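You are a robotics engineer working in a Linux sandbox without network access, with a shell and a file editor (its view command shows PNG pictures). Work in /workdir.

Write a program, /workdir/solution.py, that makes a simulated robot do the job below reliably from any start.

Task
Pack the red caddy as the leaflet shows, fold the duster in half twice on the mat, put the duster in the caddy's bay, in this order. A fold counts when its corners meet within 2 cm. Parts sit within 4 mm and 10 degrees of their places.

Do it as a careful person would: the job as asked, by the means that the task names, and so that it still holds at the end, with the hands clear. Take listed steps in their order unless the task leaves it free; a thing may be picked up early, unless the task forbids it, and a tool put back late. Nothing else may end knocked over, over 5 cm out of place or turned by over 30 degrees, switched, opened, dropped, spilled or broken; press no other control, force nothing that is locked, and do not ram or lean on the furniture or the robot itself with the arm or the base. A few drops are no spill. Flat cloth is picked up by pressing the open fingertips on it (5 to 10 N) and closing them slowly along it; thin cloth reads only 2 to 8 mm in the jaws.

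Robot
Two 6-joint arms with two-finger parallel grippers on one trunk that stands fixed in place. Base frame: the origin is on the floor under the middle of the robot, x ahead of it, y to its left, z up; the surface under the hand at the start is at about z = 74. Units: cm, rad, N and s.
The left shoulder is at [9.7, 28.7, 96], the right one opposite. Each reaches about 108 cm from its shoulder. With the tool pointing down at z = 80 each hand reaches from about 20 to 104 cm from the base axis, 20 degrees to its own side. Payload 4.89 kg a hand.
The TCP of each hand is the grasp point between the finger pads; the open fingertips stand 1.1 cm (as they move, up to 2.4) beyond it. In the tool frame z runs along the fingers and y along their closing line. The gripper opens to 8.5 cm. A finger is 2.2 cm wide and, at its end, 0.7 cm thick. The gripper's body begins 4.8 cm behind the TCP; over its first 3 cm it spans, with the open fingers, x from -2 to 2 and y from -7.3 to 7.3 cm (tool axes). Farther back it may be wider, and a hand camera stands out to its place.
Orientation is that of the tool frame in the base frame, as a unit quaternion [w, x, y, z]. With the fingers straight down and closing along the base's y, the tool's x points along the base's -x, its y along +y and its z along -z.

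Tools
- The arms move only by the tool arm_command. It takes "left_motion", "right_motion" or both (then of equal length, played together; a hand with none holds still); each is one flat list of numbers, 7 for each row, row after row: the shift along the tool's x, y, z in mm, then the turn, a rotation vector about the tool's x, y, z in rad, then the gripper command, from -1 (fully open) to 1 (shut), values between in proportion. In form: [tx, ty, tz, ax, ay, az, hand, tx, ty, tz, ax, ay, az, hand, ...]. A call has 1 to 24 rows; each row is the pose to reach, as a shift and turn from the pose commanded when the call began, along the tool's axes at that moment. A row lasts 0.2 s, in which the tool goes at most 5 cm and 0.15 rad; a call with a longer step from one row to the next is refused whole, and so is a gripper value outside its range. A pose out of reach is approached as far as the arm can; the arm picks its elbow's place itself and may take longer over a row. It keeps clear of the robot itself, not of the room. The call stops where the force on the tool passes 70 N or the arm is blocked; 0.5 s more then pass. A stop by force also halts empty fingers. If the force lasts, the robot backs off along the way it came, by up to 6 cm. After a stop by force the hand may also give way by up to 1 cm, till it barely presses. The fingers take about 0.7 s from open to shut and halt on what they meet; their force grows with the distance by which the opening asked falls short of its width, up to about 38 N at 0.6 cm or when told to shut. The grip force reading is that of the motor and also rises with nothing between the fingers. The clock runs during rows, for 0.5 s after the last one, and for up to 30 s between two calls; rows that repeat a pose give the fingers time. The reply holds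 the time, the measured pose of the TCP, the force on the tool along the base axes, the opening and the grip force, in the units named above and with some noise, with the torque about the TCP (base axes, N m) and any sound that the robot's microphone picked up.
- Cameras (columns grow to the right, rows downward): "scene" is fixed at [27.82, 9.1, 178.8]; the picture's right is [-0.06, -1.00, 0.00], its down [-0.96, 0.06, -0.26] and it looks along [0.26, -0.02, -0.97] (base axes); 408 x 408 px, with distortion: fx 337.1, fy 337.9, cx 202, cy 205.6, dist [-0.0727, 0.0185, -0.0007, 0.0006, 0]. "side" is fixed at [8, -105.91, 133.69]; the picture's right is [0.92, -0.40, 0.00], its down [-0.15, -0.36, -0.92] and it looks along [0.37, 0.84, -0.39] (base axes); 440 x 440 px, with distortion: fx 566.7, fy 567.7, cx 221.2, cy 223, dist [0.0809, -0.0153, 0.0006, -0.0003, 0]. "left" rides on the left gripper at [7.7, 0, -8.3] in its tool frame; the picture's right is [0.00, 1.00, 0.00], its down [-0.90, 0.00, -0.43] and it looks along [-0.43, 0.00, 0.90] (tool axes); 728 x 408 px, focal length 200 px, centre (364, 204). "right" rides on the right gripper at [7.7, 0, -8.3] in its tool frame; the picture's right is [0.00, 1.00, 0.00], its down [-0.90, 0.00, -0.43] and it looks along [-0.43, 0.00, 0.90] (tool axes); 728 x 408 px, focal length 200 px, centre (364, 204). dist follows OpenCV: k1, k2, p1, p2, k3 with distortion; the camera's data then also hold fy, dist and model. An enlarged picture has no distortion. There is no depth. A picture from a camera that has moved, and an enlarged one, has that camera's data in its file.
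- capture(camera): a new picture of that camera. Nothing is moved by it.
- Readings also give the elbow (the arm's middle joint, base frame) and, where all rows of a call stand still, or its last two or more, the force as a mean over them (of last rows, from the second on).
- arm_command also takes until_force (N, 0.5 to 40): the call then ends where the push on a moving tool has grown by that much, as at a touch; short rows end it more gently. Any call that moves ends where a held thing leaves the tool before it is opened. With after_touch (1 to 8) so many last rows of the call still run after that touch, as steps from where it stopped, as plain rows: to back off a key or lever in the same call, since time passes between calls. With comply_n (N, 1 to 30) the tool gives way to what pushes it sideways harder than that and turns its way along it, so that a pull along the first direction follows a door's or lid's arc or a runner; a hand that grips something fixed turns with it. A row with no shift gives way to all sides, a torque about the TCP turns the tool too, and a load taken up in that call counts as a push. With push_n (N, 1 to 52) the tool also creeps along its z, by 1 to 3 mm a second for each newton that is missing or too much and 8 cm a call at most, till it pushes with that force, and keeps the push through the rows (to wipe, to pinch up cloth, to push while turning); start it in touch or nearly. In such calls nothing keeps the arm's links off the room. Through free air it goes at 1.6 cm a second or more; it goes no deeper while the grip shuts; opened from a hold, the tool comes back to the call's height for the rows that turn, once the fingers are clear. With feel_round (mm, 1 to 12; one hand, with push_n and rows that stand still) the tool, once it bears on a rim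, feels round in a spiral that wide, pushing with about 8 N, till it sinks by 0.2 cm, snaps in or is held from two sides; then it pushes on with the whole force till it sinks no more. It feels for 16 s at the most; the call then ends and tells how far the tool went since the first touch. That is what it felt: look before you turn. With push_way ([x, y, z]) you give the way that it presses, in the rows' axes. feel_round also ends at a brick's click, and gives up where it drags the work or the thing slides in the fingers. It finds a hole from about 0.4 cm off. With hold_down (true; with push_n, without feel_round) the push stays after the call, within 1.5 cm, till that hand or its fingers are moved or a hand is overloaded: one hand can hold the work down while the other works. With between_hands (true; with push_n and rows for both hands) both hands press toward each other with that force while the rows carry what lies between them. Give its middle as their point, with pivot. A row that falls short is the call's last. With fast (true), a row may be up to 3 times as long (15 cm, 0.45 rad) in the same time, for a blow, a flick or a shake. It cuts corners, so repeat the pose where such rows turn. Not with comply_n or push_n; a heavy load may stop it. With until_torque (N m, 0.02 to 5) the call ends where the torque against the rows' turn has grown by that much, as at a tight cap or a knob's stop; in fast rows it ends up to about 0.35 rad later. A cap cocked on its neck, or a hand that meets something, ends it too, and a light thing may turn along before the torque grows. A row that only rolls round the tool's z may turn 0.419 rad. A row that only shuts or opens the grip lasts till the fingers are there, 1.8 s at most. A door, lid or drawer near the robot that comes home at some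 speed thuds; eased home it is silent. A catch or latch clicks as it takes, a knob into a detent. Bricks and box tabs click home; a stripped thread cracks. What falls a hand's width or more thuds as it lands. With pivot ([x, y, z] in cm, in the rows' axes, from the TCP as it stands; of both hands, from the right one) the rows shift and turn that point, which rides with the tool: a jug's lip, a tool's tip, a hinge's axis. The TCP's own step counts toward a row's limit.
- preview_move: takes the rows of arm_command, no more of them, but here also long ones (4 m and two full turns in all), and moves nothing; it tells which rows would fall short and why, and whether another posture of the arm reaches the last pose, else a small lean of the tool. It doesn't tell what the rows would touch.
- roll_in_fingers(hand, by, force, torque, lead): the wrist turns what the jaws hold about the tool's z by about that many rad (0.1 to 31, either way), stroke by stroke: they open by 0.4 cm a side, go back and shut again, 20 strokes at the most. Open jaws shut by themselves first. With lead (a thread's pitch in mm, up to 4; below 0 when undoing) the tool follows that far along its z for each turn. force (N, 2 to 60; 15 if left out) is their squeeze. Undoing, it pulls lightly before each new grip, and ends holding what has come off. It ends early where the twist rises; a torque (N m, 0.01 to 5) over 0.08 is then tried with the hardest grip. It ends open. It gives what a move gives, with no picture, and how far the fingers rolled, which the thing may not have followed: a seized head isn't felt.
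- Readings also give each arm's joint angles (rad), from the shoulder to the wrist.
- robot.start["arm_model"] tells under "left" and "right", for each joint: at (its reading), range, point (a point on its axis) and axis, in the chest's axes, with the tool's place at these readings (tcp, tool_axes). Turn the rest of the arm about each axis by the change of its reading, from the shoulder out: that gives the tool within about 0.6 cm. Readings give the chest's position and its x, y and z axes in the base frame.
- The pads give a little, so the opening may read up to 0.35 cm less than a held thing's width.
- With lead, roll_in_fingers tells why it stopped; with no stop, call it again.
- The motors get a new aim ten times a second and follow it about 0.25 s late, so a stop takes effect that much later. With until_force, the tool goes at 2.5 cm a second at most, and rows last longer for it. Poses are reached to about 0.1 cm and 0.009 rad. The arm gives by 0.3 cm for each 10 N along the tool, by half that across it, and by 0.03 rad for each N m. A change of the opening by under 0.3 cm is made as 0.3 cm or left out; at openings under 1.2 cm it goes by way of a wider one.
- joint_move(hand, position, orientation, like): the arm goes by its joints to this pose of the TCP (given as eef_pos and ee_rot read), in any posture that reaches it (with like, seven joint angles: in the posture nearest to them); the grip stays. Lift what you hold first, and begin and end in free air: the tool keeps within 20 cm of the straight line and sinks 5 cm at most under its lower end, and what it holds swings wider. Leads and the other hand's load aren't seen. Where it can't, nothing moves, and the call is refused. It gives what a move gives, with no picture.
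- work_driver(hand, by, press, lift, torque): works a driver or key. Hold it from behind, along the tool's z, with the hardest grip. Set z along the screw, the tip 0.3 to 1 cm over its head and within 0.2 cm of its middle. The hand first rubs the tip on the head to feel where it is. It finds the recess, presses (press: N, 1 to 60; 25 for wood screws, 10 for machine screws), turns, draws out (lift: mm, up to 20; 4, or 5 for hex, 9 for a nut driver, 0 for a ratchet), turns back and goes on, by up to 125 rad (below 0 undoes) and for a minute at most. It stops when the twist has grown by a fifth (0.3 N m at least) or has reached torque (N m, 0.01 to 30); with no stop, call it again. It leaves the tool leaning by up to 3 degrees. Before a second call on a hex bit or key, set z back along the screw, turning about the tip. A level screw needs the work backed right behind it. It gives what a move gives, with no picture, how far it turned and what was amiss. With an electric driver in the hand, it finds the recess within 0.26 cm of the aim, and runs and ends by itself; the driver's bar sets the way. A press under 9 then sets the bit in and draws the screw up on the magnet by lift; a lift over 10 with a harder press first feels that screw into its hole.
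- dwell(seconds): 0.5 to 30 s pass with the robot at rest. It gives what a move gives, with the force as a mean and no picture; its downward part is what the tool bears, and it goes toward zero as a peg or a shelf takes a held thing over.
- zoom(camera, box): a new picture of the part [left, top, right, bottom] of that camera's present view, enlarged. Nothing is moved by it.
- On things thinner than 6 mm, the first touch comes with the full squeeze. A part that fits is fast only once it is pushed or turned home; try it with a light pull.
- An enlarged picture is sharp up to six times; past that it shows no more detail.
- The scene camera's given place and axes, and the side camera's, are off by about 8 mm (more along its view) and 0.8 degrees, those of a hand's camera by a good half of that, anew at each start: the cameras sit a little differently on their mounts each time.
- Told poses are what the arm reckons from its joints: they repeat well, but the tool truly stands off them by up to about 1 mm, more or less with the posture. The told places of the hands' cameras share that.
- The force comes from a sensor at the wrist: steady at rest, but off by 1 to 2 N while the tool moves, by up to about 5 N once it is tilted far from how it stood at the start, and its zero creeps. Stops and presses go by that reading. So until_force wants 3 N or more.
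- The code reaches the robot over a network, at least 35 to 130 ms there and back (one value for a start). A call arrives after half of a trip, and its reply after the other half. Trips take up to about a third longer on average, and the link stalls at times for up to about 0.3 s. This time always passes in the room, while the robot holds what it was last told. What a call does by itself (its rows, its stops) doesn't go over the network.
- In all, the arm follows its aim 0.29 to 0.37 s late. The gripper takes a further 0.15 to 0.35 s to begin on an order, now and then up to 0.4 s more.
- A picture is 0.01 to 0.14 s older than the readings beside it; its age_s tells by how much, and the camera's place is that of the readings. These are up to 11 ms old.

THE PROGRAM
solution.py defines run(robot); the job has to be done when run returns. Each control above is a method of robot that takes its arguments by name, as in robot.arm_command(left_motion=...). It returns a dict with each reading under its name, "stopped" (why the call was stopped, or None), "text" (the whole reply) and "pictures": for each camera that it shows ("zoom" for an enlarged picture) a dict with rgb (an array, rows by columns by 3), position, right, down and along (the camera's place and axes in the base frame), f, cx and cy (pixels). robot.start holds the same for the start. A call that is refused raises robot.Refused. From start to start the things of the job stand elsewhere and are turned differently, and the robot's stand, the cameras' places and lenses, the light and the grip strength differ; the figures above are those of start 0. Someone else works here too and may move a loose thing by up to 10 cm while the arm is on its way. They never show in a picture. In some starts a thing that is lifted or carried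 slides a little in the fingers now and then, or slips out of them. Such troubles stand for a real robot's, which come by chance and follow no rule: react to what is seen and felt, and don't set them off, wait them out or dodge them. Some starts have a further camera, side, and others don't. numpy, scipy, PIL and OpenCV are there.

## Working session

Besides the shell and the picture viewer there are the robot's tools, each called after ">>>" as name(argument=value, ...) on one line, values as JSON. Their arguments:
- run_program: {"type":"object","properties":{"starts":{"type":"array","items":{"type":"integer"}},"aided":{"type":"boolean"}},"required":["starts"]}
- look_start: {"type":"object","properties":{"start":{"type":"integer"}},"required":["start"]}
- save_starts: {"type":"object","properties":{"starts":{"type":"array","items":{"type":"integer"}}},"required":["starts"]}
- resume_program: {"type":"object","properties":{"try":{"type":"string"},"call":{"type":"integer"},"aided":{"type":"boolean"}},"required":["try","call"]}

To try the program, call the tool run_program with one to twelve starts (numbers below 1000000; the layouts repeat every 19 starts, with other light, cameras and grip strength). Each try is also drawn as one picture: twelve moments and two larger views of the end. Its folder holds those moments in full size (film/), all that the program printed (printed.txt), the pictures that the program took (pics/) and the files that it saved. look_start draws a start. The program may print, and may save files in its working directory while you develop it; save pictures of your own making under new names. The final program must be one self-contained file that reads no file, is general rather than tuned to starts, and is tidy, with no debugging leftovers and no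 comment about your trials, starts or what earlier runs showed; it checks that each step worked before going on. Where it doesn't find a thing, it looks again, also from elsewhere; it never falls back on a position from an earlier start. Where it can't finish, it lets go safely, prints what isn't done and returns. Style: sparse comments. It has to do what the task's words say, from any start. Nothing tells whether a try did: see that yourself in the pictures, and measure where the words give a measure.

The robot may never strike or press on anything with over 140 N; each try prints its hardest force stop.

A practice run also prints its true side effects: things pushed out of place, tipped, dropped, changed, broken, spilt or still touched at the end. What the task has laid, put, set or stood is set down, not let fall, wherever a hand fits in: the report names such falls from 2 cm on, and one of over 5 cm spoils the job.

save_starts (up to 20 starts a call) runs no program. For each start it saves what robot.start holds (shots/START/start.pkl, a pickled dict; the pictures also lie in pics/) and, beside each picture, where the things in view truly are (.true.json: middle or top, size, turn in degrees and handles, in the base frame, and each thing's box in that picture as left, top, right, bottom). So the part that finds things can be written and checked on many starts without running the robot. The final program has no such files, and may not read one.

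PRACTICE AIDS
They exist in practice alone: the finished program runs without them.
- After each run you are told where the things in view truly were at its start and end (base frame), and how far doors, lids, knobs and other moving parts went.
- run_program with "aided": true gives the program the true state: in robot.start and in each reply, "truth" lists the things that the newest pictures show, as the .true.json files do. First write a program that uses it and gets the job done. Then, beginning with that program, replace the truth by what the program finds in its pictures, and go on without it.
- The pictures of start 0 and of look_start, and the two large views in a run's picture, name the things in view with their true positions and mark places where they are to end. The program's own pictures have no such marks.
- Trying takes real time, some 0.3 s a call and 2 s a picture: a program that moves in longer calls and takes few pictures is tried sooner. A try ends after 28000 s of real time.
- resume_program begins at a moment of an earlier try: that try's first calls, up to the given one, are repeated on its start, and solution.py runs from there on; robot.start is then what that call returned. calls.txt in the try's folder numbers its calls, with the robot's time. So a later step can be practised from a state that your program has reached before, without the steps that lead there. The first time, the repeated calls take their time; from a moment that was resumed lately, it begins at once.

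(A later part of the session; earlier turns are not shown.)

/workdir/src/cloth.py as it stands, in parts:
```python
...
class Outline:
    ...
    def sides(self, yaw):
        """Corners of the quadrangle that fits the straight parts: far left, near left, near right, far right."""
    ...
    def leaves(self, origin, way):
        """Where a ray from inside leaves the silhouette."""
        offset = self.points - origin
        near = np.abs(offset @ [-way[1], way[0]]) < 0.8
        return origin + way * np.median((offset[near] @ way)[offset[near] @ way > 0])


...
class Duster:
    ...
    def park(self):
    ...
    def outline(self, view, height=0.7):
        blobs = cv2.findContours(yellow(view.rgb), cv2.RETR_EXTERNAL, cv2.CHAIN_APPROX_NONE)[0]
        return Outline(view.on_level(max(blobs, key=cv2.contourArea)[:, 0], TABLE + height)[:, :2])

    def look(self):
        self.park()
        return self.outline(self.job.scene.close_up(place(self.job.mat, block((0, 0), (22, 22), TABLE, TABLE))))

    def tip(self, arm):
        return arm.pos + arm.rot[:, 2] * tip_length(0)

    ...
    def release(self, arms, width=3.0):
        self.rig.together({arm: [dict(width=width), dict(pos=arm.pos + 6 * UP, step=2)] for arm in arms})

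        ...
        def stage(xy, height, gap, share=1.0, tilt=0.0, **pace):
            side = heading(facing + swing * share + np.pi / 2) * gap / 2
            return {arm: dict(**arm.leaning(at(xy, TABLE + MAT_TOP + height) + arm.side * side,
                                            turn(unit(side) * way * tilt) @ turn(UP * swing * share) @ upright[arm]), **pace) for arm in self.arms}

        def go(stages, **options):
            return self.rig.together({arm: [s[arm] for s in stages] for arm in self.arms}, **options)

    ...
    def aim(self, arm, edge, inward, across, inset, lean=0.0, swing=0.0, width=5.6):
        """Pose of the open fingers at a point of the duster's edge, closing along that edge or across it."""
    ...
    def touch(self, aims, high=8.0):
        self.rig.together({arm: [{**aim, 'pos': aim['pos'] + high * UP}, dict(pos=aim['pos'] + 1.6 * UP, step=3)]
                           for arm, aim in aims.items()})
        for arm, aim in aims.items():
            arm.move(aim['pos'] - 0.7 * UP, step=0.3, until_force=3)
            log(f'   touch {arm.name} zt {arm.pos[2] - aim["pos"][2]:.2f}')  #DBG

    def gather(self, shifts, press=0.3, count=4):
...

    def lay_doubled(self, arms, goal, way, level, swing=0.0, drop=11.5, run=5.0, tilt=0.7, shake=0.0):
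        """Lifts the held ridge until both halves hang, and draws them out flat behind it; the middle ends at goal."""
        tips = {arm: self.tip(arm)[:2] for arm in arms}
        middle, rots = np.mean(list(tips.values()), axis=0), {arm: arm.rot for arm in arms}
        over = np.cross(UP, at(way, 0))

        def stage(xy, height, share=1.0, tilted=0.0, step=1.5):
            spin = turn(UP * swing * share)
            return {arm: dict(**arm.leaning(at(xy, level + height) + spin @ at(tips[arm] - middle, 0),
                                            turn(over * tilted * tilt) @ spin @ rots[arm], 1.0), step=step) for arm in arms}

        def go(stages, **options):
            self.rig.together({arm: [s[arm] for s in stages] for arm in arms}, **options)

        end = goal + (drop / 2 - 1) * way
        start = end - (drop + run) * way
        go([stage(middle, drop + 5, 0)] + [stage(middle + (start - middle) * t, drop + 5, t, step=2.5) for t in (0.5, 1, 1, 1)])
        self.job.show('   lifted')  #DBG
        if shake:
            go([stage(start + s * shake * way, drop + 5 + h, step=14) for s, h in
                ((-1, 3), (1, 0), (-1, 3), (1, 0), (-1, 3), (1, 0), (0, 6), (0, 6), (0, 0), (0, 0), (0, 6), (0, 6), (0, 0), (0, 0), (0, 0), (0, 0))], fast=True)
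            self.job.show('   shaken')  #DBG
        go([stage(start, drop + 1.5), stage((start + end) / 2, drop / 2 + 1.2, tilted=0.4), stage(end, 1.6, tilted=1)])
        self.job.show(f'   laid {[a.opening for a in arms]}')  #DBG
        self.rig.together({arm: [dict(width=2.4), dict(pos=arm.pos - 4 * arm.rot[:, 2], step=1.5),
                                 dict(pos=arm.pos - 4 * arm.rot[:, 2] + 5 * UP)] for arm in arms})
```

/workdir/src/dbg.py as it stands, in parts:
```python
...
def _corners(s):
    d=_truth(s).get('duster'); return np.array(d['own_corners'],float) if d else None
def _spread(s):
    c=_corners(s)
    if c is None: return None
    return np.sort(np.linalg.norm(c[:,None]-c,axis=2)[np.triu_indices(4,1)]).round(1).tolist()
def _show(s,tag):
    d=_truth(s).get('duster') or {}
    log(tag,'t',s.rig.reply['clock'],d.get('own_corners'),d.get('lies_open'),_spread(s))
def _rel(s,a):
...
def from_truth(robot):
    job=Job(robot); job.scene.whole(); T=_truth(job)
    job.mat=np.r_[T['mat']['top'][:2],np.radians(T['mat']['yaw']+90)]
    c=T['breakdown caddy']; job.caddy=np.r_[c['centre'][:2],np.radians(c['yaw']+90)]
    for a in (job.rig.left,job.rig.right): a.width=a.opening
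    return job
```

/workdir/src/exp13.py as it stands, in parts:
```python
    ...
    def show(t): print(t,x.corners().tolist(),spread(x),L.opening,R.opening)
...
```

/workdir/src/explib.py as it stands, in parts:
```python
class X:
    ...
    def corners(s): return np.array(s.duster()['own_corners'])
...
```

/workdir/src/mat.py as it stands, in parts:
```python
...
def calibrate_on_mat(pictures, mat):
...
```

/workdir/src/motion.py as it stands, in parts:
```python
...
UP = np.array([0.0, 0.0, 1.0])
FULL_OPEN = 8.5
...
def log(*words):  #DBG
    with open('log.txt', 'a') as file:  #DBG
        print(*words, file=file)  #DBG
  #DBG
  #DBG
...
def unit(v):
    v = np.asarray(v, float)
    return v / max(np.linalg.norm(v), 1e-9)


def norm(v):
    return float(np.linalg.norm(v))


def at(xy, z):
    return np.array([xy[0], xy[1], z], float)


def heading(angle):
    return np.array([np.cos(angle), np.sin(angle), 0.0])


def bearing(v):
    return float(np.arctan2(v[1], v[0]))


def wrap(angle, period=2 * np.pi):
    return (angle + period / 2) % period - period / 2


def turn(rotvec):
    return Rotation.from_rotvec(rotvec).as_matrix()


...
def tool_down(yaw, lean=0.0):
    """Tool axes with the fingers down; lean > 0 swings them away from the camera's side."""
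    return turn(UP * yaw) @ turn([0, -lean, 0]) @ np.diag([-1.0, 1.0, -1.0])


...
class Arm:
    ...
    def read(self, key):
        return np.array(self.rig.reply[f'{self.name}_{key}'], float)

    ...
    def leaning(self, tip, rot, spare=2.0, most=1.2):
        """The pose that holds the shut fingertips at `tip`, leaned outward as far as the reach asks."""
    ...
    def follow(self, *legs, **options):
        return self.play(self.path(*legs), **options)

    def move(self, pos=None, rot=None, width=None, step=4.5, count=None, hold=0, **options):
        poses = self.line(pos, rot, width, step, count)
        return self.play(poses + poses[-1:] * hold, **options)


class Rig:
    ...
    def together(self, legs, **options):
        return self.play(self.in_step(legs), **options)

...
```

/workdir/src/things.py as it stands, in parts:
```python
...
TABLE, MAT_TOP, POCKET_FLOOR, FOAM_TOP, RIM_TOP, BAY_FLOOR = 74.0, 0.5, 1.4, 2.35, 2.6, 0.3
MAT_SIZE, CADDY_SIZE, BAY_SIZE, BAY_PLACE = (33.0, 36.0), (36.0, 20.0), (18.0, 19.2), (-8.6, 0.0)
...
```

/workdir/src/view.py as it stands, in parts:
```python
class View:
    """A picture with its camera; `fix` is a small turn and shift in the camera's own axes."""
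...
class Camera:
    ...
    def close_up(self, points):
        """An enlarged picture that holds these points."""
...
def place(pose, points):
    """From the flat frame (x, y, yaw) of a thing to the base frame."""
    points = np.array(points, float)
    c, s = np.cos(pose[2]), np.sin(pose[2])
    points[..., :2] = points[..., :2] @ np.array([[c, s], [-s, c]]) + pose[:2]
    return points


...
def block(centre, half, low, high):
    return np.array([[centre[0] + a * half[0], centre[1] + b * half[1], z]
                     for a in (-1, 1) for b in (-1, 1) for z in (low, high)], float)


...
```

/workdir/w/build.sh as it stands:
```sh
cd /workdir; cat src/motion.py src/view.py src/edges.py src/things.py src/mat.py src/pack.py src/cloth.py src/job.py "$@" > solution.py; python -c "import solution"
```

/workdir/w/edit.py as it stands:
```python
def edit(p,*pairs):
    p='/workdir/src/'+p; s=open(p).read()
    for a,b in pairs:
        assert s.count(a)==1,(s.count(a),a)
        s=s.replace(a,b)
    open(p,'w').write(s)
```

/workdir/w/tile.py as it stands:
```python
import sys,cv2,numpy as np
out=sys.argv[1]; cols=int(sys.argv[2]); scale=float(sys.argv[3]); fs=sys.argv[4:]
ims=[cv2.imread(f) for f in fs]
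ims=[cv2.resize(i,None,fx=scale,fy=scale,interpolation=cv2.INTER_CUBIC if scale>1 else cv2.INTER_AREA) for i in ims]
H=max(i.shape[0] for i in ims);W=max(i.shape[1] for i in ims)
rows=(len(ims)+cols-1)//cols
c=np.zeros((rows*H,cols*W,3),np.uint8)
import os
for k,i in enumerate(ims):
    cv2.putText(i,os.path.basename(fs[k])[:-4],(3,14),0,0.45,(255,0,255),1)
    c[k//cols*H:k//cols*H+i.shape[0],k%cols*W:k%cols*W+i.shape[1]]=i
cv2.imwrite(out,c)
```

```bash
cd /workdir; cat > w/e.py <<'EOF'
exec(open('w/edit.py').read())
s=open('src/cloth.py').read()
i=s.index("        self.job.show('   lifted')"); j=s.index("        go([stage(start, drop + 1.5)")
s=s[:i]+s[j:]
s=s.replace(", tilt=0.7, shake=0.0):",", tilt=0.7):")
s+='''
    def fold_once(self, outline):
        mat = self.job.mat
        q = outline.sides(mat[2])
        middle, leftward = q.mean(0), unit(q[0] + q[1] - q[2] - q[3])
        swing = wrap(mat[2] + np.pi / 4 - bearing(leftward))
        self.touch({arm: self.aim(arm, outline.leaves(middle, arm.side * leftward), bearing(-arm.side * leftward), False, 0.2, swing=swing)
                    for arm in self.arms})
        self.gather({arm: 0 for arm in self.arms}, count=6)
        way = heading(mat[2] + 0.75 * np.pi)[:2]
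        self.lay_doubled(self.arms, mat[:2], way, TABLE + MAT_TOP, swing)
        return way

    def fold_again(self, outline, way, lean=0.35, shift=0.0, **lay):
        left, right = self.arms
        q = outline.sides(bearing(way))
        middle, way, onward = q.mean(0), unit(q[0] + q[3] - q[1] - q[2]), unit(q[0] + q[1] - q[2] - q[3])
        middle = middle + shift * onward
        hem, crease = outline.leaves(middle, -way), outline.leaves(middle, way)
        self.touch({left: self.aim(left, crease, bearing(-way), False, 0.3, lean), right: self.aim(right, hem, bearing(way), False, -1.0)})
        pressed, rocked = right.pos - 0.1 * UP, self.aim(right, hem, bearing(way), False, 0.7, lean)
        right.follow(dict(pos=pressed), dict(pos=pressed + at(1.7 * way, 0), step=0.5))
        right.move(rocked['pos'] + 0.08 * UP, rocked['rot'], count=4)
        self.gather({left: 0, right: 0}, press=0.25, count=6)
        right.follow(dict(pos=right.pos + 0.35 * UP), dict(width=2.2), dict(count=2))
        right.follow(dict(pos=right.pos - at(way, 0), step=0.4), dict(count=1))
        right.follow(dict(width=0))
        self.lay_doubled(self.arms, self.job.mat[:2], onward, TABLE + MAT_TOP, **lay)
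        return onward

    def nudge(self, arm, point, shift, rot, level=TABLE + MAT_TOP, press=0.12):
        """Presses the shut fingertips on the top layer and slides it."""
        pose = arm.leaning(at(point, level), rot)
        pos = pose['pos']
        arm.follow(dict(pos=at(arm.pos, max(arm.pos[2], pos[2] + 5))), dict(pos=pos + 5 * UP, rot=pose['rot'], width=0), dict(pos=pos + 1.8 * UP, step=2.5))
        arm.move(pos - 0.6 * UP, step=0.3, until_force=3)
        pressed = arm.pos - press * UP
        arm.follow(dict(pos=pressed), dict(pos=pressed + at(shift, 0), step=0.5), dict(count=2))
        self.job.show(f'   slid zt {pressed[2] + press - pos[2]:.2f} F {arm.read("contact_force")[2]}')  #DBG
        arm.move(arm.pos + 5 * UP, step=1.5)

    def to_bay(self, outline, way, high=4.2):
        arm, caddy = self.rig.right, self.job.caddy
        q = outline.sides(bearing(way))
        way = unit(q[0] + q[3] - q[1] - q[2])
        bay, inward = place(caddy, BAY_PLACE), heading(caddy[2] - np.pi / 2)[:2]
        swing = wrap(bearing(inward) - bearing(way))
        self.touch({arm: self.aim(arm, outline.leaves(q.mean(0), way), bearing(-way), True, 2.3, 0.06, swing, 6.0)})
        self.gather({arm: at(-2.6 * way, 0)}, count=7)
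        start, rot = self.tip(arm)[:2], arm.rot
        knots = np.array([start, start + 6 * way, bay - 14 * inward, bay - 6 * inward])

        def leg(xy, height, share=1.0):
            return dict(**arm.leaning(at(xy, TABLE + MAT_TOP + height), turn(UP * swing * share) @ rot), step=1.5)

        legs = [leg(start + way, 1.5, 0)]
        for t in np.linspace(0, 1, 9)[1:]:
            legs.append(leg([(1 - t) ** 3, 3 * t * (1 - t) ** 2, 3 * t * t * (1 - t), t ** 3] @ knots, min(high, 1.5 + 5 * t), t))
        arm.follow(*legs, leg(bay, high), leg(bay + 4 * inward, high - 1), leg(bay + 7 * inward, 1.5), leg(bay + 5 * inward, 0.6))
        self.release([arm])
        return inward
'''
open('src/cloth.py','w').write(s)
s=open('src/dbg.py').read()
s=s.replace("    log(tag,'t',s.rig.reply['clock'],d.get('own_corners'),d.get('lies_open'),_spread(s))",
"""    c=_corners(s); f=getattr(s,'frame',None)
    if c is None or f is None: return log(tag,'t',s.rig.reply['clock'],d.get('own_corners'),d.get('lies_open'),_spread(s))
    o,a,b,names=f
    log(tag,f"t{s.rig.reply['clock']:.0f}",' '.join(f"{names[i]}({(c[i,:2]-o)@a:.1f},{(c[i,:2]-o)@b:.1f},{c[i,2]-74.5:.1f})" for i in sorted(range(4),key=lambda i:names[i])),_spread(s)[-1] if _spread(s)[-1]<12 else _spread(s)[:2])""")
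s+='''
def name_corners(job,way):
    """T/B by height within each pair; a = leading end in fold 2."""
    c=job.corners(); on=np.array([-way[1],way[0]]); order=np.argsort(c[:,:2]@on); names={}
    for end,pair in (('b',order[:2]),('a',order[2:])):
        lo,hi=sorted(pair,key=lambda i:c[i,2]); names[lo]='B'+end; names[hi]='T'+end
    return names
'''
open('src/dbg.py','w').write(s)
EOF
python3 w/e.py; cat > src/e2.py <<'EOF'

def run(robot):
    job=from_truth(robot); d=Duster(job); L,R=d.arms; cam=job.hand_camera; side=Camera(job.rig,'side')
    d.park()
    v=job.scene.close_up(place(job.mat,block((0,0),(22,22),74,76))); job.scene.fix=calibrate_on_mat([v.picture],job.mat)
    way=heading(job.mat[2]+0.75*np.pi)[:2]; on=np.array([-way[1],way[0]])
    names=name_corners(job,way); ix={n:i for i,n in names.items()}
    job.frame=(job.mat[:2],-on,-way,names); job.show('start')
    for end,sign in (('a',1),('b',-1)):
        for k in range(2):
            c=job.corners(); e=(c[ix['B'+end]]-c[ix['T'+end]])[:2]
            if norm(e)<0.5: break
            d.nudge(R,c[ix['T'+end],:2]+1.6*way-1.6*sign*on,e,tool_down(bearing(way))); job.show('nudged '+end)
    o=d.look(); job.show(f'tidy {o.area:.0f}')
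    d.fold_again(o,way); o=d.look(); job.show(f'fold2 {o.area:.0f}')
    side.close_up(block(o.centre,(10,10),74,77))
    def peek():
        p=job.corners().mean(0); yaw=bearing(way+on)
        R.follow(dict(pos=at(R.pos,max(R.pos[2],84))),dict(pos=at(p,80.5),rot=tool_down(yaw),width=FULL_OPEN),dict(count=2))
        job.keep('peek',cam.close_up(block(p,(4,4),74.5,75)))
    peek()
    for k in range(2):
        c=job.corners()
        d.nudge(R,c[ix['Tb'],:2]+1.8*way+1.8*on,-1.0*on,R.rot); job.show('pulled'); peek()
    o=d.look(); side.close_up(block(o.centre,(10,10),74,77))
EOF
sh w/build.sh src/dbg.py src/e2.py
```

```text
(no output)
```

>>> resume_program(try="018_start7", call=74, aided=true)

```text
start 7: the program ran to its end; ended at 318 s after 48 calls; force stops 0; side effects: none; picture: runs/034_start7/film.png
truly, at the start (base frame, cm): breakdown caddy middle [61.5, -28.5, 75.3], turned -90.0 degrees; chain lube can middle [71.0, -8.5, 79.4], turned -90.0 degrees; brake fluid bottle middle [71.0, 13.5, 78.4], turned -90.0 degrees; bulb carton middle [71.0, 2.5, 77.3], turned -90.0 degrees; patch tin middle [60.5, 2.5, 75.7], turned -90.0 degrees; fuse carton middle [50.5, -8.5, 75.6], turned -90.0 degrees; tape roll middle [60.5, 13.5, 75.4], turned -90.0 degrees; spark plug carton middle [60.5, -8.5, 75.6], turned -90.0 degrees; box spanner middle [50.5, 7.5, 75.5], turned -90.0 degrees; duster middle [77.4, 34.6, 76.0], its own corners [[70.3, 40.4, 75.8], [75.2, 34.4, 74.3], [72.9, 29.0, 74.1], [83.1, 41.6, 74.1]], 24% lying open; mat top [60.5, 2.5, 74.5], turned -90.0 degrees; caddy's bay top [52.9, -28.5, 74.3], turned -90.0 degrees; rubber mat middle [60.5, 2.5, 74.2], turned -90.0 degrees
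truly, at the end (base frame, cm): breakdown caddy middle [61.5, -28.5, 75.3], turned -90.0 degrees; chain lube can middle [76.0, -22.3, 80.3], turned -90.0 degrees; brake fluid bottle middle [76.1, -28.5, 79.3], turned -90.0 degrees; bulb carton middle [76.2, -34.7, 78.2], turned -90.0 degrees; patch tin middle [70.0, -22.3, 76.6], turned -91.0 degrees; fuse carton middle [70.0, -28.7, 76.5], turned -90.0 degrees; tape roll middle [70.1, -34.8, 76.3], turned -90.0 degrees; spark plug carton middle [64.4, -23.9, 76.5], turned -90.0 degrees; box spanner middle [64.5, -33.4, 76.9], turned -90.0 degrees; duster middle [60.7, 3.1, 75.3], its own corners [[70.1, 4.2, 74.7], [69.5, 4.3, 74.9], [67.2, 0.0, 74.8], [69.6, 3.4, 74.6]], 27% lying open; mat top [60.5, 2.5, 74.5], turned -90.0 degrees; caddy's bay top [52.9, -28.5, 74.3], turned -90.0 degrees; rubber mat middle [60.5, 2.5, 74.2], turned -90.0 degrees; leaflet middle [91.4, -4.9, 87.3], turned -89.0 degrees
```

```bash
cd /workdir; cat runs/034_start7/log.txt; ls runs/034_start7/pics/*zoom.png | tail -9; python3 w/tile.py w/a.png 3 0.75 $(ls runs/034_start7/pics/*zoom.png | tail -8)
```

```text
start t231 Ba(-13.8,5.7,0.2) Bb(13.9,5.8,0.1) Ta(-14.3,6.2,0.4) Tb(12.8,6.0,0.4) [0.7, 1.1]
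   slid zt 0.28 F 2.4 t238 Ba(-13.8,5.7,0.1) Bb(13.9,5.8,0.1) Ta(-13.7,5.9,0.2) Tb(12.8,6.0,0.4) [0.2, 1.1]
nudged a t240 Ba(-13.8,5.7,0.3) Bb(13.9,5.7,0.1) Ta(-14.0,6.1,0.5) Tb(12.8,6.0,0.4) [0.5, 1.2]
   slid zt 0.26 F 2.6 t246 Ba(-13.7,5.8,0.1) Bb(13.9,5.7,0.1) Ta(-13.2,7.3,0.5) Tb(14.1,5.5,0.1) [0.3, 1.6]
nudged b t248 Ba(-13.7,5.8,0.1) Bb(13.9,5.7,0.1) Ta(-13.2,7.2,0.5) Tb(14.1,5.5,0.1) [0.3, 1.6]
tidy 381 t252 Ba(-13.7,5.8,0.1) Bb(13.9,5.7,0.1) Ta(-13.2,7.2,0.5) Tb(14.1,5.5,0.1) [0.3, 1.6]
   touch left zt 0.27
   touch right zt 0.29
   gather [('left', 0.31, np.float64(4.3)), ('right', 0.81, np.float64(7.4))] 274.6
   laid [0.29, 0.29] t288 Ba(6.9,5.7,0.1) Bb(6.5,5.5,0.6) Ta(3.2,6.4,0.1) Tb(6.0,5.0,0.9) 3.8
fold2 198 t294 Ba(6.9,5.7,0.1) Bb(6.5,5.5,0.4) Ta(3.2,6.4,0.1) Tb(6.1,5.1,0.8) 3.8
   slid zt 0.51 F 0.5 t303 Ba(7.0,5.7,0.1) Bb(7.5,5.5,0.2) Ta(2.8,6.4,0.6) Tb(7.1,5.1,0.3) 4.8
pulled t304 Ba(7.0,5.7,0.1) Bb(7.3,5.6,0.2) Ta(2.8,6.5,0.3) Tb(6.9,5.0,0.4) 4.5
   slid zt 0.40 F 2.9 t312 Ba(7.1,5.8,0.1) Bb(8.1,5.6,0.5) Ta(2.8,6.4,0.4) Tb(7.8,5.1,0.5) 5.4
pulled t314 Ba(7.1,5.8,0.1) Bb(8.0,5.6,0.2) Ta(3.0,6.5,0.3) Tb(7.6,5.1,0.4) 5.1
PARK None : 0.0
right_joint angles: [0.07, 0.269, 0.0, 1.731, 2.0, 1.571, -3.063]
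right_elbow: [17.19, -40.5, 136.99]
right hand out of reach, approached as far as the arm can: row 11 (row 11: joint 6 at its end (1 is at the shoulder); short by 2.2 cm and 0.017 rad)
left joints allow a turn about the tool's z of: [1.92, -4.014]
right joints allow a turn about the tool's z of: [6.109, 0.0]
chest position: [0.0, 0.0, 95.99]
chest axes: [[1.0, -0.0002, 0.0001], [0.0002, 1.0, 0.0001], [-0.0001, -0.0001, 1.0]]
runs/034_start7/pics/108_zoom.png
runs/034_start7/pics/119_zoom.png
runs/034_start7/pics/136_zoom.png
runs/034_start7/pics/137_zoom.png
runs/034_start7/pics/139_zoom.png
runs/034_start7/pics/146_zoom.png
runs/034_start7/pics/152_zoom.png
runs/034_start7/pics/154_zoom.png
runs/034_start7/pics/155_zoom.png
```

View /workdir/w/a.png

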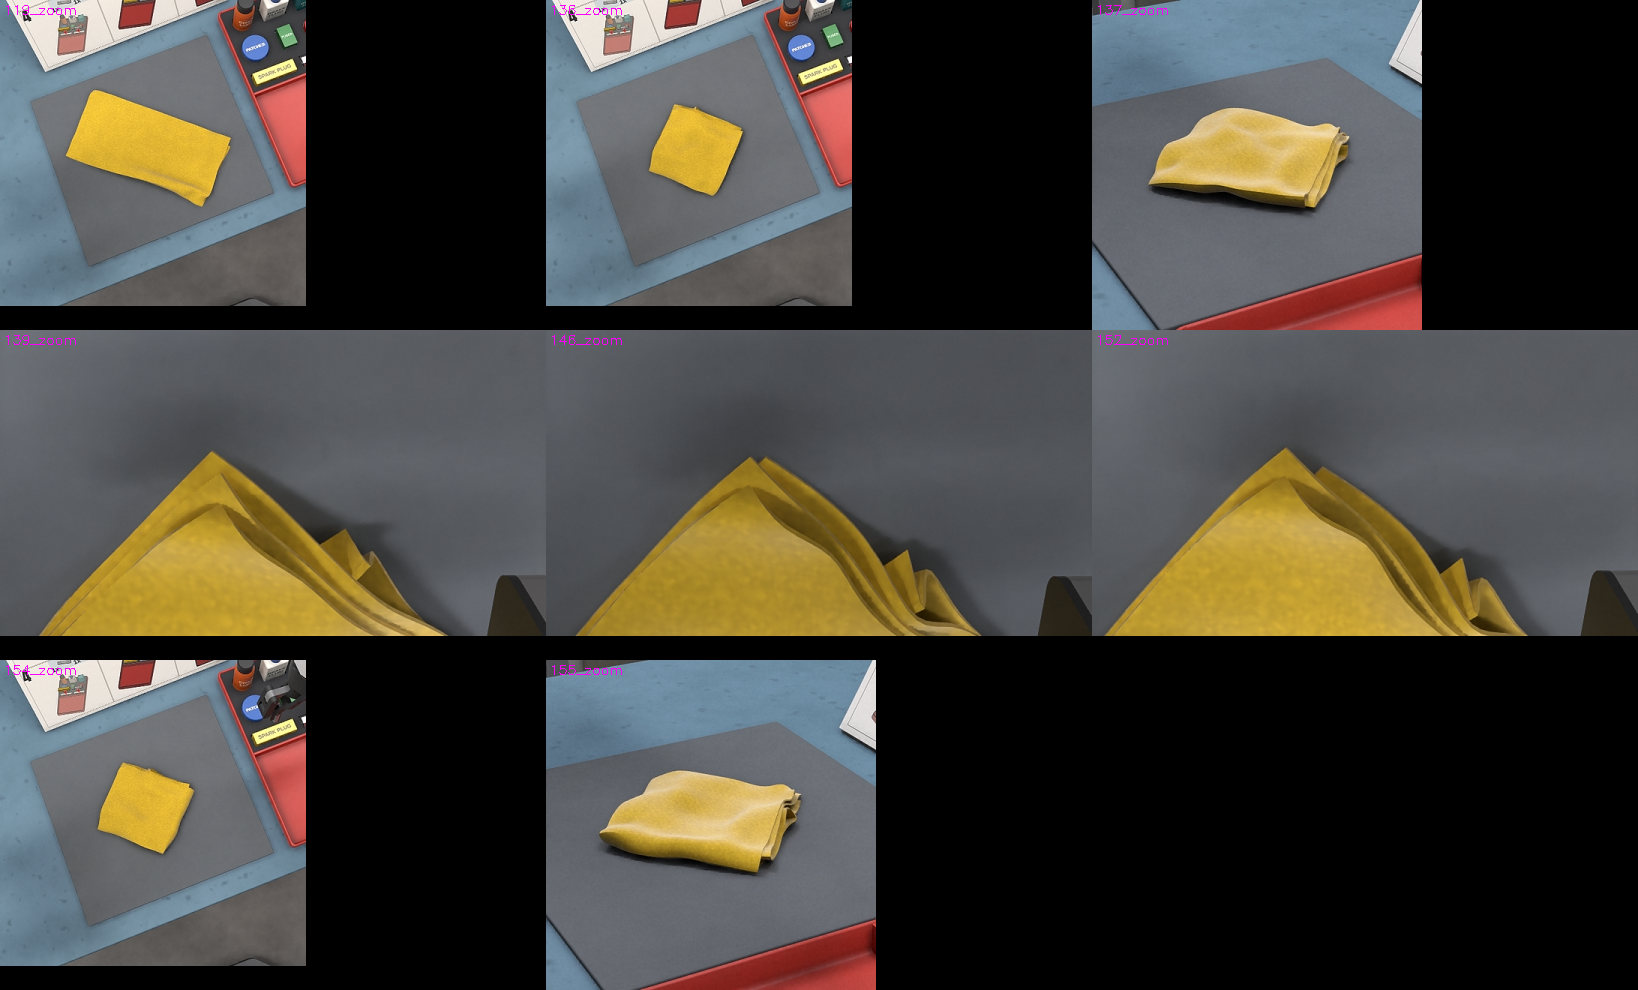

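```bash
cd /workdir; sed -n '119,137p' runs/034_start7/calls.txt | cut -c1-150; cat > src/e3.py <<'EOF'

def run(robot):
    job=from_truth(robot); d=Duster(job); L,R=d.arms; side=Camera(job.rig,'side')
    v=job.scene.close_up(place(job.mat,block((0,0),(22,22),74,76))); job.scene.fix=calibrate_on_mat([v.picture],job.mat)
    way=heading(job.mat[2]+0.75*np.pi)[:2]; on=np.array([-way[1],way[0]])
    names=name_corners(job,way); ix={n:i for i,n in names.items()}
    job.frame=(job.mat[:2],-on,-way,names); job.show('start')
    o=d.look()
    play=job.rig.play
    def traced(plans,**kw):
        if kw or max(map(len,plans.values()))<8 or not traced.on: 
            r=play(plans,**kw); job.show(f'  call h {d.tip(R)[2]-74.5:.1f} w {R.opening}'); return r
        n=max(map(len,plans.values()))
        for k in range(0,n,4):
            r=play({a:p[k:k+4] for a,p in plans.items()}); job.show(f'  part h {d.tip(R)[2]-74.5:.1f} s {(d.tip(R)[:2]-job.mat[:2])@-on:.1f}')
            side.close_up(block(d.tip(R)/2+d.tip(L)/2,(9,9),74,88))
    traced.on=False; job.rig.play=traced
    lay=d.lay_doubled
    def lay2(*a,**k): traced.on=True; lay(*a,**k)
    d.lay_doubled=lay2
    d.fold_again(o,way)
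EOF
sh w/build.sh src/dbg.py src/e3.py
```

```text
119 315.1 s zoom
120 318.0 s arm_command
121 318.1 s zoom
122 318.1 s zoom
```

>>> resume_program(try="034_start7", call=90, aided=true)

```text
start 7: the program ran to its end; ended at 298 s after 37 calls; force stops 0; side effects: none; picture: runs/035_start7/film.png
truly, at the start (base frame, cm): breakdown caddy middle [61.5, -28.5, 75.3], turned -90.0 degrees; chain lube can middle [71.0, -8.5, 79.4], turned -90.0 degrees; brake fluid bottle middle [71.0, 13.5, 78.4], turned -90.0 degrees; bulb carton middle [71.0, 2.5, 77.3], turned -90.0 degrees; patch tin middle [60.5, 2.5, 75.7], turned -90.0 degrees; fuse carton middle [50.5, -8.5, 75.6], turned -90.0 degrees; tape roll middle [60.5, 13.5, 75.4], turned -90.0 degrees; spark plug carton middle [60.5, -8.5, 75.6], turned -90.0 degrees; box spanner middle [50.5, 7.5, 75.5], turned -90.0 degrees; duster middle [77.4, 34.6, 76.0], its own corners [[70.3, 40.4, 75.8], [75.2, 34.4, 74.3], [72.9, 29.0, 74.1], [83.1, 41.6, 74.1]], 24% lying open; mat top [60.5, 2.5, 74.5], turned -90.0 degrees; caddy's bay top [52.9, -28.5, 74.3], turned -90.0 degrees; rubber mat middle [60.5, 2.5, 74.2], turned -90.0 degrees
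truly, at the end (base frame, cm): breakdown caddy middle [61.5, -28.5, 75.3], turned -90.0 degrees; chain lube can middle [76.0, -22.3, 80.3], turned -90.0 degrees; brake fluid bottle middle [76.1, -28.5, 79.3], turned -90.0 degrees; bulb carton middle [76.2, -34.7, 78.2], turned -90.0 degrees; patch tin middle [70.0, -22.3, 76.6], turned -91.0 degrees; fuse carton middle [70.0, -28.7, 76.5], turned -90.0 degrees; tape roll middle [70.1, -34.8, 76.3], turned -90.0 degrees; spark plug carton middle [64.4, -23.9, 76.5], turned -90.0 degrees; box spanner middle [64.5, -33.4, 76.9], turned -90.0 degrees; duster middle [60.3, 2.9, 75.2], its own corners [[69.4, 4.6, 74.8], [68.5, 3.2, 75.0], [69.0, 0.9, 74.6], [69.9, 3.7, 74.6]], 28% lying open; mat top [60.5, 2.5, 74.5], turned -90.0 degrees; caddy's bay top [52.9, -28.5, 74.3], turned -90.0 degrees; rubber mat middle [60.5, 2.5, 74.2], turned -90.0 degrees; leaflet middle [91.4, -4.9, 87.3], turned -89.0 degrees
```

```bash
cd /workdir; cat runs/035_start7/log.txt; python3 w/tile.py w/a.png 4 0.85 $(ls runs/035_start7/pics/*zoom.png | tail -8)
```

```text
start t252 Ba(-13.7,5.8,0.1) Bb(14.1,5.5,0.1) Ta(-13.2,7.2,0.5) Tb(13.9,5.7,0.1) [0.3, 1.6]
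  call h 1.1 w 5.56 t259 Ba(-13.7,5.8,0.1) Bb(14.1,5.5,0.1) Ta(-13.2,7.2,0.5) Tb(13.9,5.7,0.1) [0.3, 1.6]
  call h 1.1 w 5.56 t261 Ba(-13.8,5.7,0.4) Bb(14.1,5.4,0.3) Ta(-13.2,7.0,0.7) Tb(13.9,5.7,0.1) [0.4, 1.4]
   touch left zt 0.27
  call h -0.2 w 5.56 t263 Ba(-13.8,5.7,0.4) Bb(14.1,5.4,0.3) Ta(-13.2,7.0,0.7) Tb(13.9,5.7,0.1) [0.4, 1.4]
   touch right zt 0.30
  call h -0.3 w 5.59 t265 Ba(-13.7,5.8,0.1) Bb(13.7,5.4,0.3) Ta(-12.9,7.1,0.1) Tb(13.9,5.7,0.1) [0.5, 1.5]
  call h 0.0 w 5.56 t266 Ba(-13.8,5.7,0.1) Bb(13.7,5.4,0.3) Ta(-12.8,7.1,0.1) Tb(13.9,5.7,0.1) [0.5, 1.7]
  call h 0.2 w 0.36 t275 Ba(-11.5,6.6,0.3) Bb(10.5,5.9,0.3) Ta(-10.1,7.7,0.4) Tb(10.8,6.6,0.1) [0.8, 1.8]
   gather [('left', 0.39, np.float64(5.0)), ('right', 0.36, np.float64(7.1))] 275.4
  call h 0.6 w 2.16 t277 Ba(-11.5,6.6,0.3) Bb(10.6,5.8,0.3) Ta(-10.2,7.6,0.5) Tb(10.8,6.6,0.1) [0.8, 1.7]
  call h 0.6 w 2.16 t279 Ba(-11.7,6.4,0.3) Bb(10.6,5.8,0.3) Ta(-10.4,7.6,0.7) Tb(10.9,6.5,0.1) [0.8, 1.7]
  call h 0.6 w 0.29 t280 Ba(-11.2,6.9,0.3) Bb(10.6,5.8,0.3) Ta(-9.8,8.1,0.6) Tb(10.9,6.5,0.1) [0.8, 1.9]
  part h 6.4 s 0.5 t282 Ba(-9.3,6.9,0.1) Bb(8.8,5.7,0.4) Ta(-7.6,8.0,0.5) Tb(10.0,6.0,0.1) [1.3, 2.1]
  part h 12.2 s 0.5 t284 Ba(-2.7,6.4,0.1) Bb(2.4,5.5,1.5) Ta(-3.3,7.5,2.4) Tb(3.1,5.2,0.1) 7.1
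  part h 16.5 s 2.4 t285 Ba(1.5,5.9,3.9) Bb(3.8,5.4,5.9) Ta(-1.3,7.3,6.7) Tb(4.0,5.2,4.1) 6.3
  part h 16.5 s 10.0 t287 Ba(8.8,4.9,3.8) Bb(11.2,4.4,5.8) Ta(6.2,6.4,6.6) Tb(11.2,4.3,3.9) 6.1
  part h 16.5 s 11.9 t288 Ba(11.4,4.7,3.8) Bb(13.4,4.2,5.9) Ta(8.3,6.1,6.5) Tb(13.7,4.1,4.1) 6.2
  part h 12.2 s 10.9 t290 Ba(10.7,4.6,0.1) Bb(12.2,4.4,1.7) Ta(7.4,6.2,2.3) Tb(12.9,4.1,0.1) 6.3
  part h 9.2 s 6.8 t291 Ba(10.7,4.6,0.1) Bb(11.7,4.1,1.4) Ta(5.4,5.7,0.3) Tb(12.7,4.1,0.2) 7.5
  part h 6.3 s 2.7 t293 Ba(10.7,4.6,0.1) Bb(12.0,4.1,0.9) Ta(5.9,6.2,0.1) Tb(12.4,4.0,0.3) 6.8
  part h 3.6 s -1.4 t294 Ba(10.0,5.1,0.1) Bb(8.8,4.9,0.4) Ta(6.3,6.7,0.1) Tb(10.3,4.3,0.2) 4.6
  part h 1.6 s -4.5 t296 Ba(7.6,5.7,0.1) Bb(6.2,5.2,0.6) Ta(4.9,7.1,0.1) Tb(7.8,4.7,0.4) 3.8
   laid [0.29, 0.23] t296 Ba(7.6,5.7,0.1) Bb(6.2,5.2,0.6) Ta(4.9,7.1,0.1) Tb(7.8,4.7,0.4) 3.8
  call h 9.4 w 2.37 t298 Ba(7.5,5.8,0.1) Bb(6.2,5.2,0.5) Ta(4.9,7.1,0.1) Tb(7.8,4.8,0.3) 3.7
```

View /workdir/w/a.png

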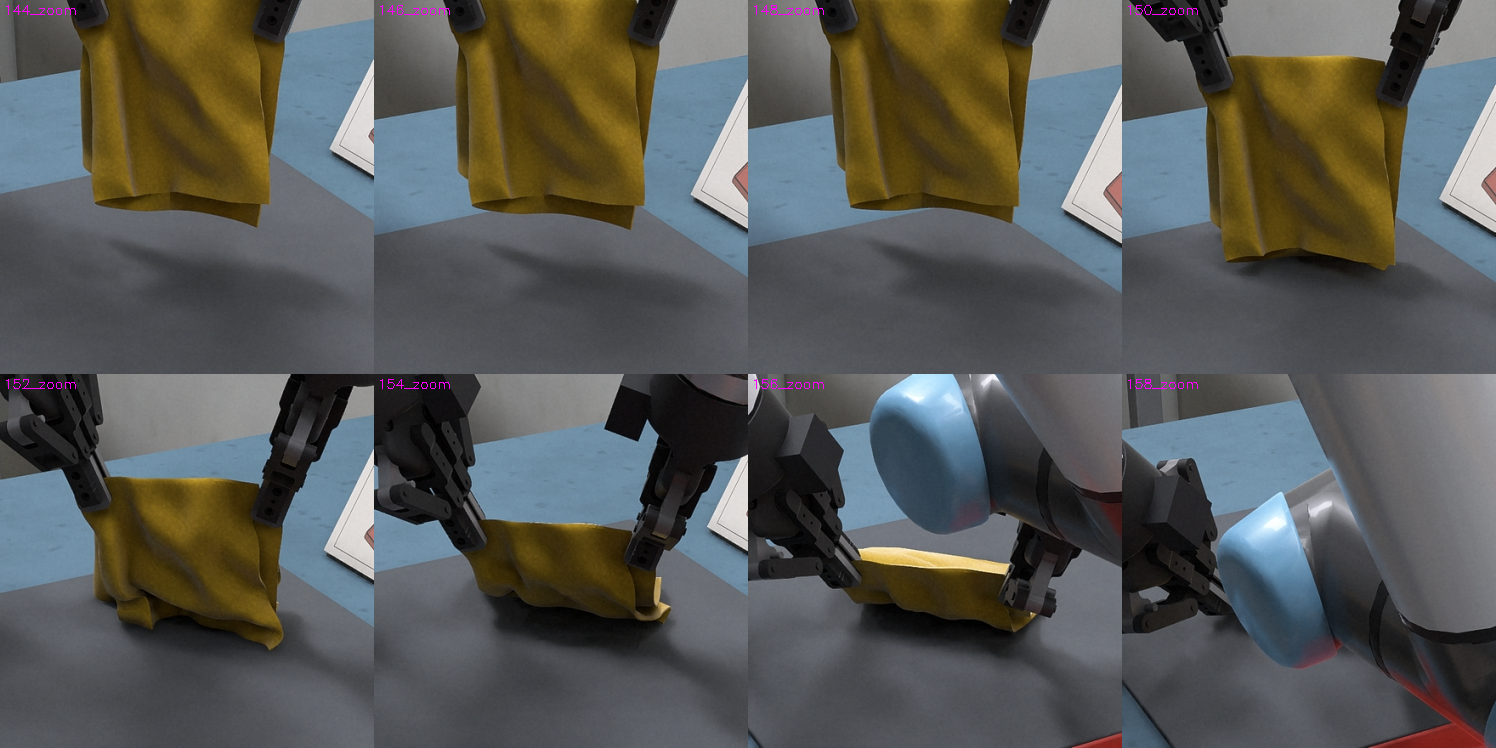

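```bash
cd /workdir; cat >> src/dbg.py <<'EOF'
def strip_setup(robot,flipb=False):
    job=from_truth(robot); d=Duster(job); job.side=Camera(job.rig,'side'); job.lcam=Camera(job.rig,'left',job.rig.left)
    d.park()
    v=job.scene.close_up(place(job.mat,block((0,0),(22,22),74,76))); job.scene.fix=calibrate_on_mat([v.picture],job.mat)
    way=heading(job.mat[2]+0.75*np.pi)[:2]; on=np.array([-way[1],way[0]])
    names=name_corners(job,way)
    if flipb: names={i:{'Tb':'Bb','Bb':'Tb'}.get(n,n) for i,n in names.items()}
    job.ix={n:i for i,n in names.items()}
    job.frame=(job.mat[:2],-on,-way,names); job.show('start')
    return job,d,d.outline(View(v.picture,job.scene.fix)),way,on
EOF
cat > src/e4.py <<'EOF'

def run(robot):
    job,d,o,way,on=strip_setup(robot); L,R=d.arms; side=job.side
    q=o.sides(bearing(way)); middle,way,on=q.mean(0),unit(q[0]+q[3]-q[1]-q[2]),unit(q[0]+q[1]-q[2]-q[3])
    hem,crease=o.leaves(middle,-way),o.leaves(middle,way)
    def pic(): job.hand_camera.close_up(block(d.tip(R),(5,5),d.tip(R)[2]-1,d.tip(R)[2]+3))
    d.touch({L:d.aim(L,crease,bearing(-way),False,0.0,0.45),R:d.aim(R,hem,bearing(way),True,INNER-WIDTH/2,0.06,0,WIDTH)}); pic()
    d.gather({R:at(SHIFT*way,0)},press=0.25,count=8); job.show('H'); pic()
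    d.gather({L:0},press=0.25,count=6); job.show('C'); pic()
    job.rig.together({a:[dict(pos=a.pos+16*UP,step=1.5),dict(count=3)] for a in d.arms}); job.show(f'hang {R.opening}')
    side.close_up(block(d.tip(R)/2+d.tip(L)/2,(9,9),75,93))
    d.lay_doubled(d.arms,job.mat[:2],on,74.5); o=d.look(); job.show(f'fold2 {o.area:.0f}')
    side.close_up(block(o.centre,(10,10),74,77))
INNER,WIDTH,SHIFT=4.7,5.8,2.2
EOF
sh w/build.sh src/dbg.py src/e4.py
```

```text
(no output)
```

>>> resume_program(try="018_start7", call=74, aided=true)

```text
start 7: the program ran to its end; ended at 264 s after 23 calls; force stops 0; side effects: none; picture: runs/036_start7/film.png
truly, at the start (base frame, cm): breakdown caddy middle [61.5, -28.5, 75.3], turned -90.0 degrees; chain lube can middle [71.0, -8.5, 79.4], turned -90.0 degrees; brake fluid bottle middle [71.0, 13.5, 78.4], turned -90.0 degrees; bulb carton middle [71.0, 2.5, 77.3], turned -90.0 degrees; patch tin middle [60.5, 2.5, 75.7], turned -90.0 degrees; fuse carton middle [50.5, -8.5, 75.6], turned -90.0 degrees; tape roll middle [60.5, 13.5, 75.4], turned -90.0 degrees; spark plug carton middle [60.5, -8.5, 75.6], turned -90.0 degrees; box spanner middle [50.5, 7.5, 75.5], turned -90.0 degrees; duster middle [77.4, 34.6, 76.0], its own corners [[70.3, 40.4, 75.8], [75.2, 34.4, 74.3], [72.9, 29.0, 74.1], [83.1, 41.6, 74.1]], 24% lying open; mat top [60.5, 2.5, 74.5], turned -90.0 degrees; caddy's bay top [52.9, -28.5, 74.3], turned -90.0 degrees; rubber mat middle [60.5, 2.5, 74.2], turned -90.0 degrees
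truly, at the end (base frame, cm): breakdown caddy middle [61.5, -28.5, 75.3], turned -90.0 degrees; chain lube can middle [76.0, -22.3, 80.3], turned -90.0 degrees; brake fluid bottle middle [76.1, -28.5, 79.3], turned -90.0 degrees; bulb carton middle [76.2, -34.7, 78.2], turned -90.0 degrees; patch tin middle [70.0, -22.3, 76.6], turned -91.0 degrees; fuse carton middle [70.0, -28.7, 76.5], turned -90.0 degrees; tape roll middle [70.1, -34.8, 76.3], turned -90.0 degrees; spark plug carton middle [64.4, -23.9, 76.5], turned -90.0 degrees; box spanner middle [64.5, -33.4, 76.9], turned -90.0 degrees; duster middle [61.6, 0.9, 75.5], its own corners [[70.7, -0.7, 74.6], [69.8, -0.9, 74.8], [68.8, -3.9, 74.6], [68.3, -2.2, 74.8]], 25% lying open; mat top [60.5, 2.5, 74.5], turned -90.0 degrees; caddy's bay top [52.9, -28.5, 74.3], turned -90.0 degrees
```

```bash
cd /workdir; cat > w/see.sh <<'EOF'
cd /workdir; d=$(ls -d runs/* | tail -1); cut -c1-170 $d/log.txt; python3 w/tile.py w/a.png ${2:-3} ${3:-0.7} $(ls $d/pics/*zoom.png | tail -${1:-6})
EOF
sh w/see.sh 6
```

```text
start t231 Ba(-13.8,5.7,0.2) Bb(13.9,5.8,0.1) Ta(-14.3,6.2,0.4) Tb(12.8,6.0,0.4) [0.7, 1.1]
   touch left zt 0.30
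   touch right zt 0.21
   gather [('right', 0.36, np.float64(2.8))] 243.2
H t243 Ba(-13.2,5.9,0.1) Bb(13.3,5.9,0.1) Ta(-12.9,6.8,0.2) Tb(11.7,6.0,0.1) [1.0, 1.6]
   gather [('left', 0.23, np.float64(1.8))] 247.1
C t247 Ba(-13.2,5.5,0.1) Bb(13.4,4.2,0.1) Ta(-12.9,6.0,0.3) Tb(11.8,4.6,0.2) [0.6, 1.6]
hang 0.36 t251 Ba(-4.8,6.8,7.2) Bb(5.3,7.3,8.2) Ta(-5.2,8.4,8.8) Tb(5.5,6.8,9.6) 10.8
   laid [0.23, 0.36] t258 Ba(2.3,8.8,0.2) Bb(4.9,9.4,0.1) Ta(1.3,10.4,0.1) Tb(3.7,8.7,0.3) 3.7
fold2 186 t263 Ba(2.2,8.8,0.3) Bb(4.9,9.5,0.1) Ta(1.3,10.4,0.1) Tb(4.2,9.0,0.3) 3.7
```

View /workdir/w/a.png

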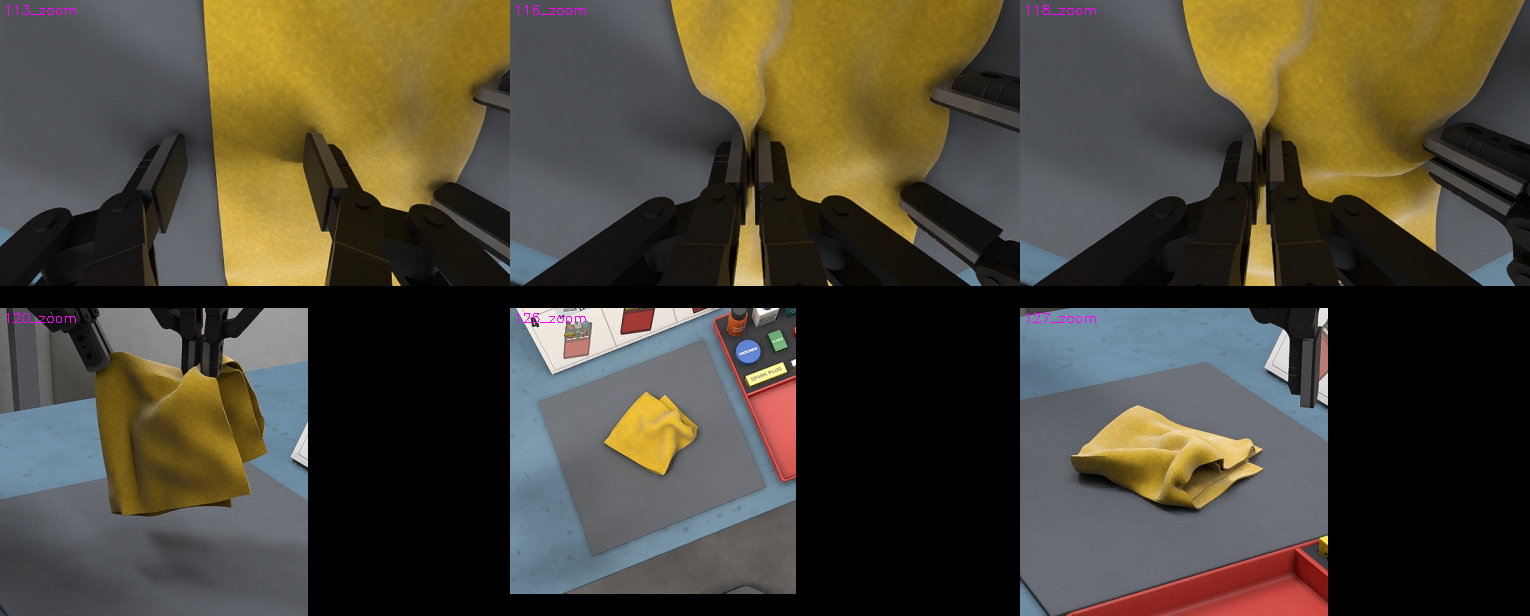

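```bash
cd /workdir; cat > src/e5.py <<'EOF'

def run(robot):
    job,d,o,way,on=strip_setup(robot); L,R=d.arms; side=job.side
    q=o.sides(bearing(way)); middle,way,on=q.mean(0),unit(q[0]+q[3]-q[1]-q[2]),unit(q[0]+q[1]-q[2]-q[3])
    hem,crease=o.leaves(middle,-way),o.leaves(middle,way)
    def pic(): job.hand_camera.close_up(block(d.tip(R),(5,5),d.tip(R)[2]-1,d.tip(R)[2]+3))
    d.touch({R:d.aim(R,hem,bearing(way),False,0.0,0,0,3.0)})
    p=R.pos-0.1*UP
    R.follow(dict(pos=p),dict(pos=p+at(2.8*way,0),step=0.5),dict(count=1)); job.show('pushed')
    d.touch({L:d.aim(L,crease,bearing(-way),False,-0.4,0.35),R:d.aim(R,hem,bearing(way),False,-0.4,0.25)},high=3); job.show('touched'); pic()
    d.gather({R:0,L:0},press=0.25,count=6); job.show('H'); pic()
    job.rig.together({a:[dict(pos=a.pos+16*UP,step=1.5),dict(count=3)] for a in d.arms}); job.show(f'hang {R.opening}'); pic()
    side.close_up(block(d.tip(R)/2+d.tip(L)/2,(9,9),75,93))
    d.lay_doubled(d.arms,job.mat[:2],on,74.5); o=d.look(); job.show(f'fold2 {o.area:.0f}')
    side.close_up(block(o.centre,(10,10),74,77))
EOF
sh w/build.sh src/dbg.py src/e5.py
```

```text
(no output)
```

>>> resume_program(try="018_start7", call=74, aided=true)

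```text
start 7: the program ran to its end; ended at 274 s after 25 calls; force stops 0; side effects: none; picture: runs/037_start7/film.png
truly, at the start (base frame, cm): breakdown caddy middle [61.5, -28.5, 75.3], turned -90.0 degrees; chain lube can middle [71.0, -8.5, 79.4], turned -90.0 degrees; brake fluid bottle middle [71.0, 13.5, 78.4], turned -90.0 degrees; bulb carton middle [71.0, 2.5, 77.3], turned -90.0 degrees; patch tin middle [60.5, 2.5, 75.7], turned -90.0 degrees; fuse carton middle [50.5, -8.5, 75.6], turned -90.0 degrees; tape roll middle [60.5, 13.5, 75.4], turned -90.0 degrees; spark plug carton middle [60.5, -8.5, 75.6], turned -90.0 degrees; box spanner middle [50.5, 7.5, 75.5], turned -90.0 degrees; duster middle [77.4, 34.6, 76.0], its own corners [[70.3, 40.4, 75.8], [75.2, 34.4, 74.3], [72.9, 29.0, 74.1], [83.1, 41.6, 74.1]], 24% lying open; mat top [60.5, 2.5, 74.5], turned -90.0 degrees; caddy's bay top [52.9, -28.5, 74.3], turned -90.0 degrees; rubber mat middle [60.5, 2.5, 74.2], turned -90.0 degrees
truly, at the end (base frame, cm): breakdown caddy middle [61.5, -28.5, 75.3], turned -90.0 degrees; chain lube can middle [76.0, -22.3, 80.3], turned -90.0 degrees; brake fluid bottle middle [76.1, -28.5, 79.3], turned -90.0 degrees; bulb carton middle [76.2, -34.7, 78.2], turned -90.0 degrees; patch tin middle [70.0, -22.3, 76.6], turned -91.0 degrees; fuse carton middle [70.0, -28.7, 76.5], turned -90.0 degrees; tape roll middle [70.1, -34.8, 76.3], turned -90.0 degrees; spark plug carton middle [64.4, -23.9, 76.5], turned -90.0 degrees; box spanner middle [64.5, -33.4, 76.9], turned -90.0 degrees; duster middle [60.5, 3.0, 75.0], its own corners [[69.7, 3.8, 74.9], [68.4, 2.5, 75.3], [69.5, 2.6, 74.6], [69.9, 3.8, 74.6]], 27%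 lying open; mat top [60.5, 2.5, 74.5], turned -90.0 degrees; caddy's bay top [52.9, -28.5, 74.3], turned -90.0 degrees
```

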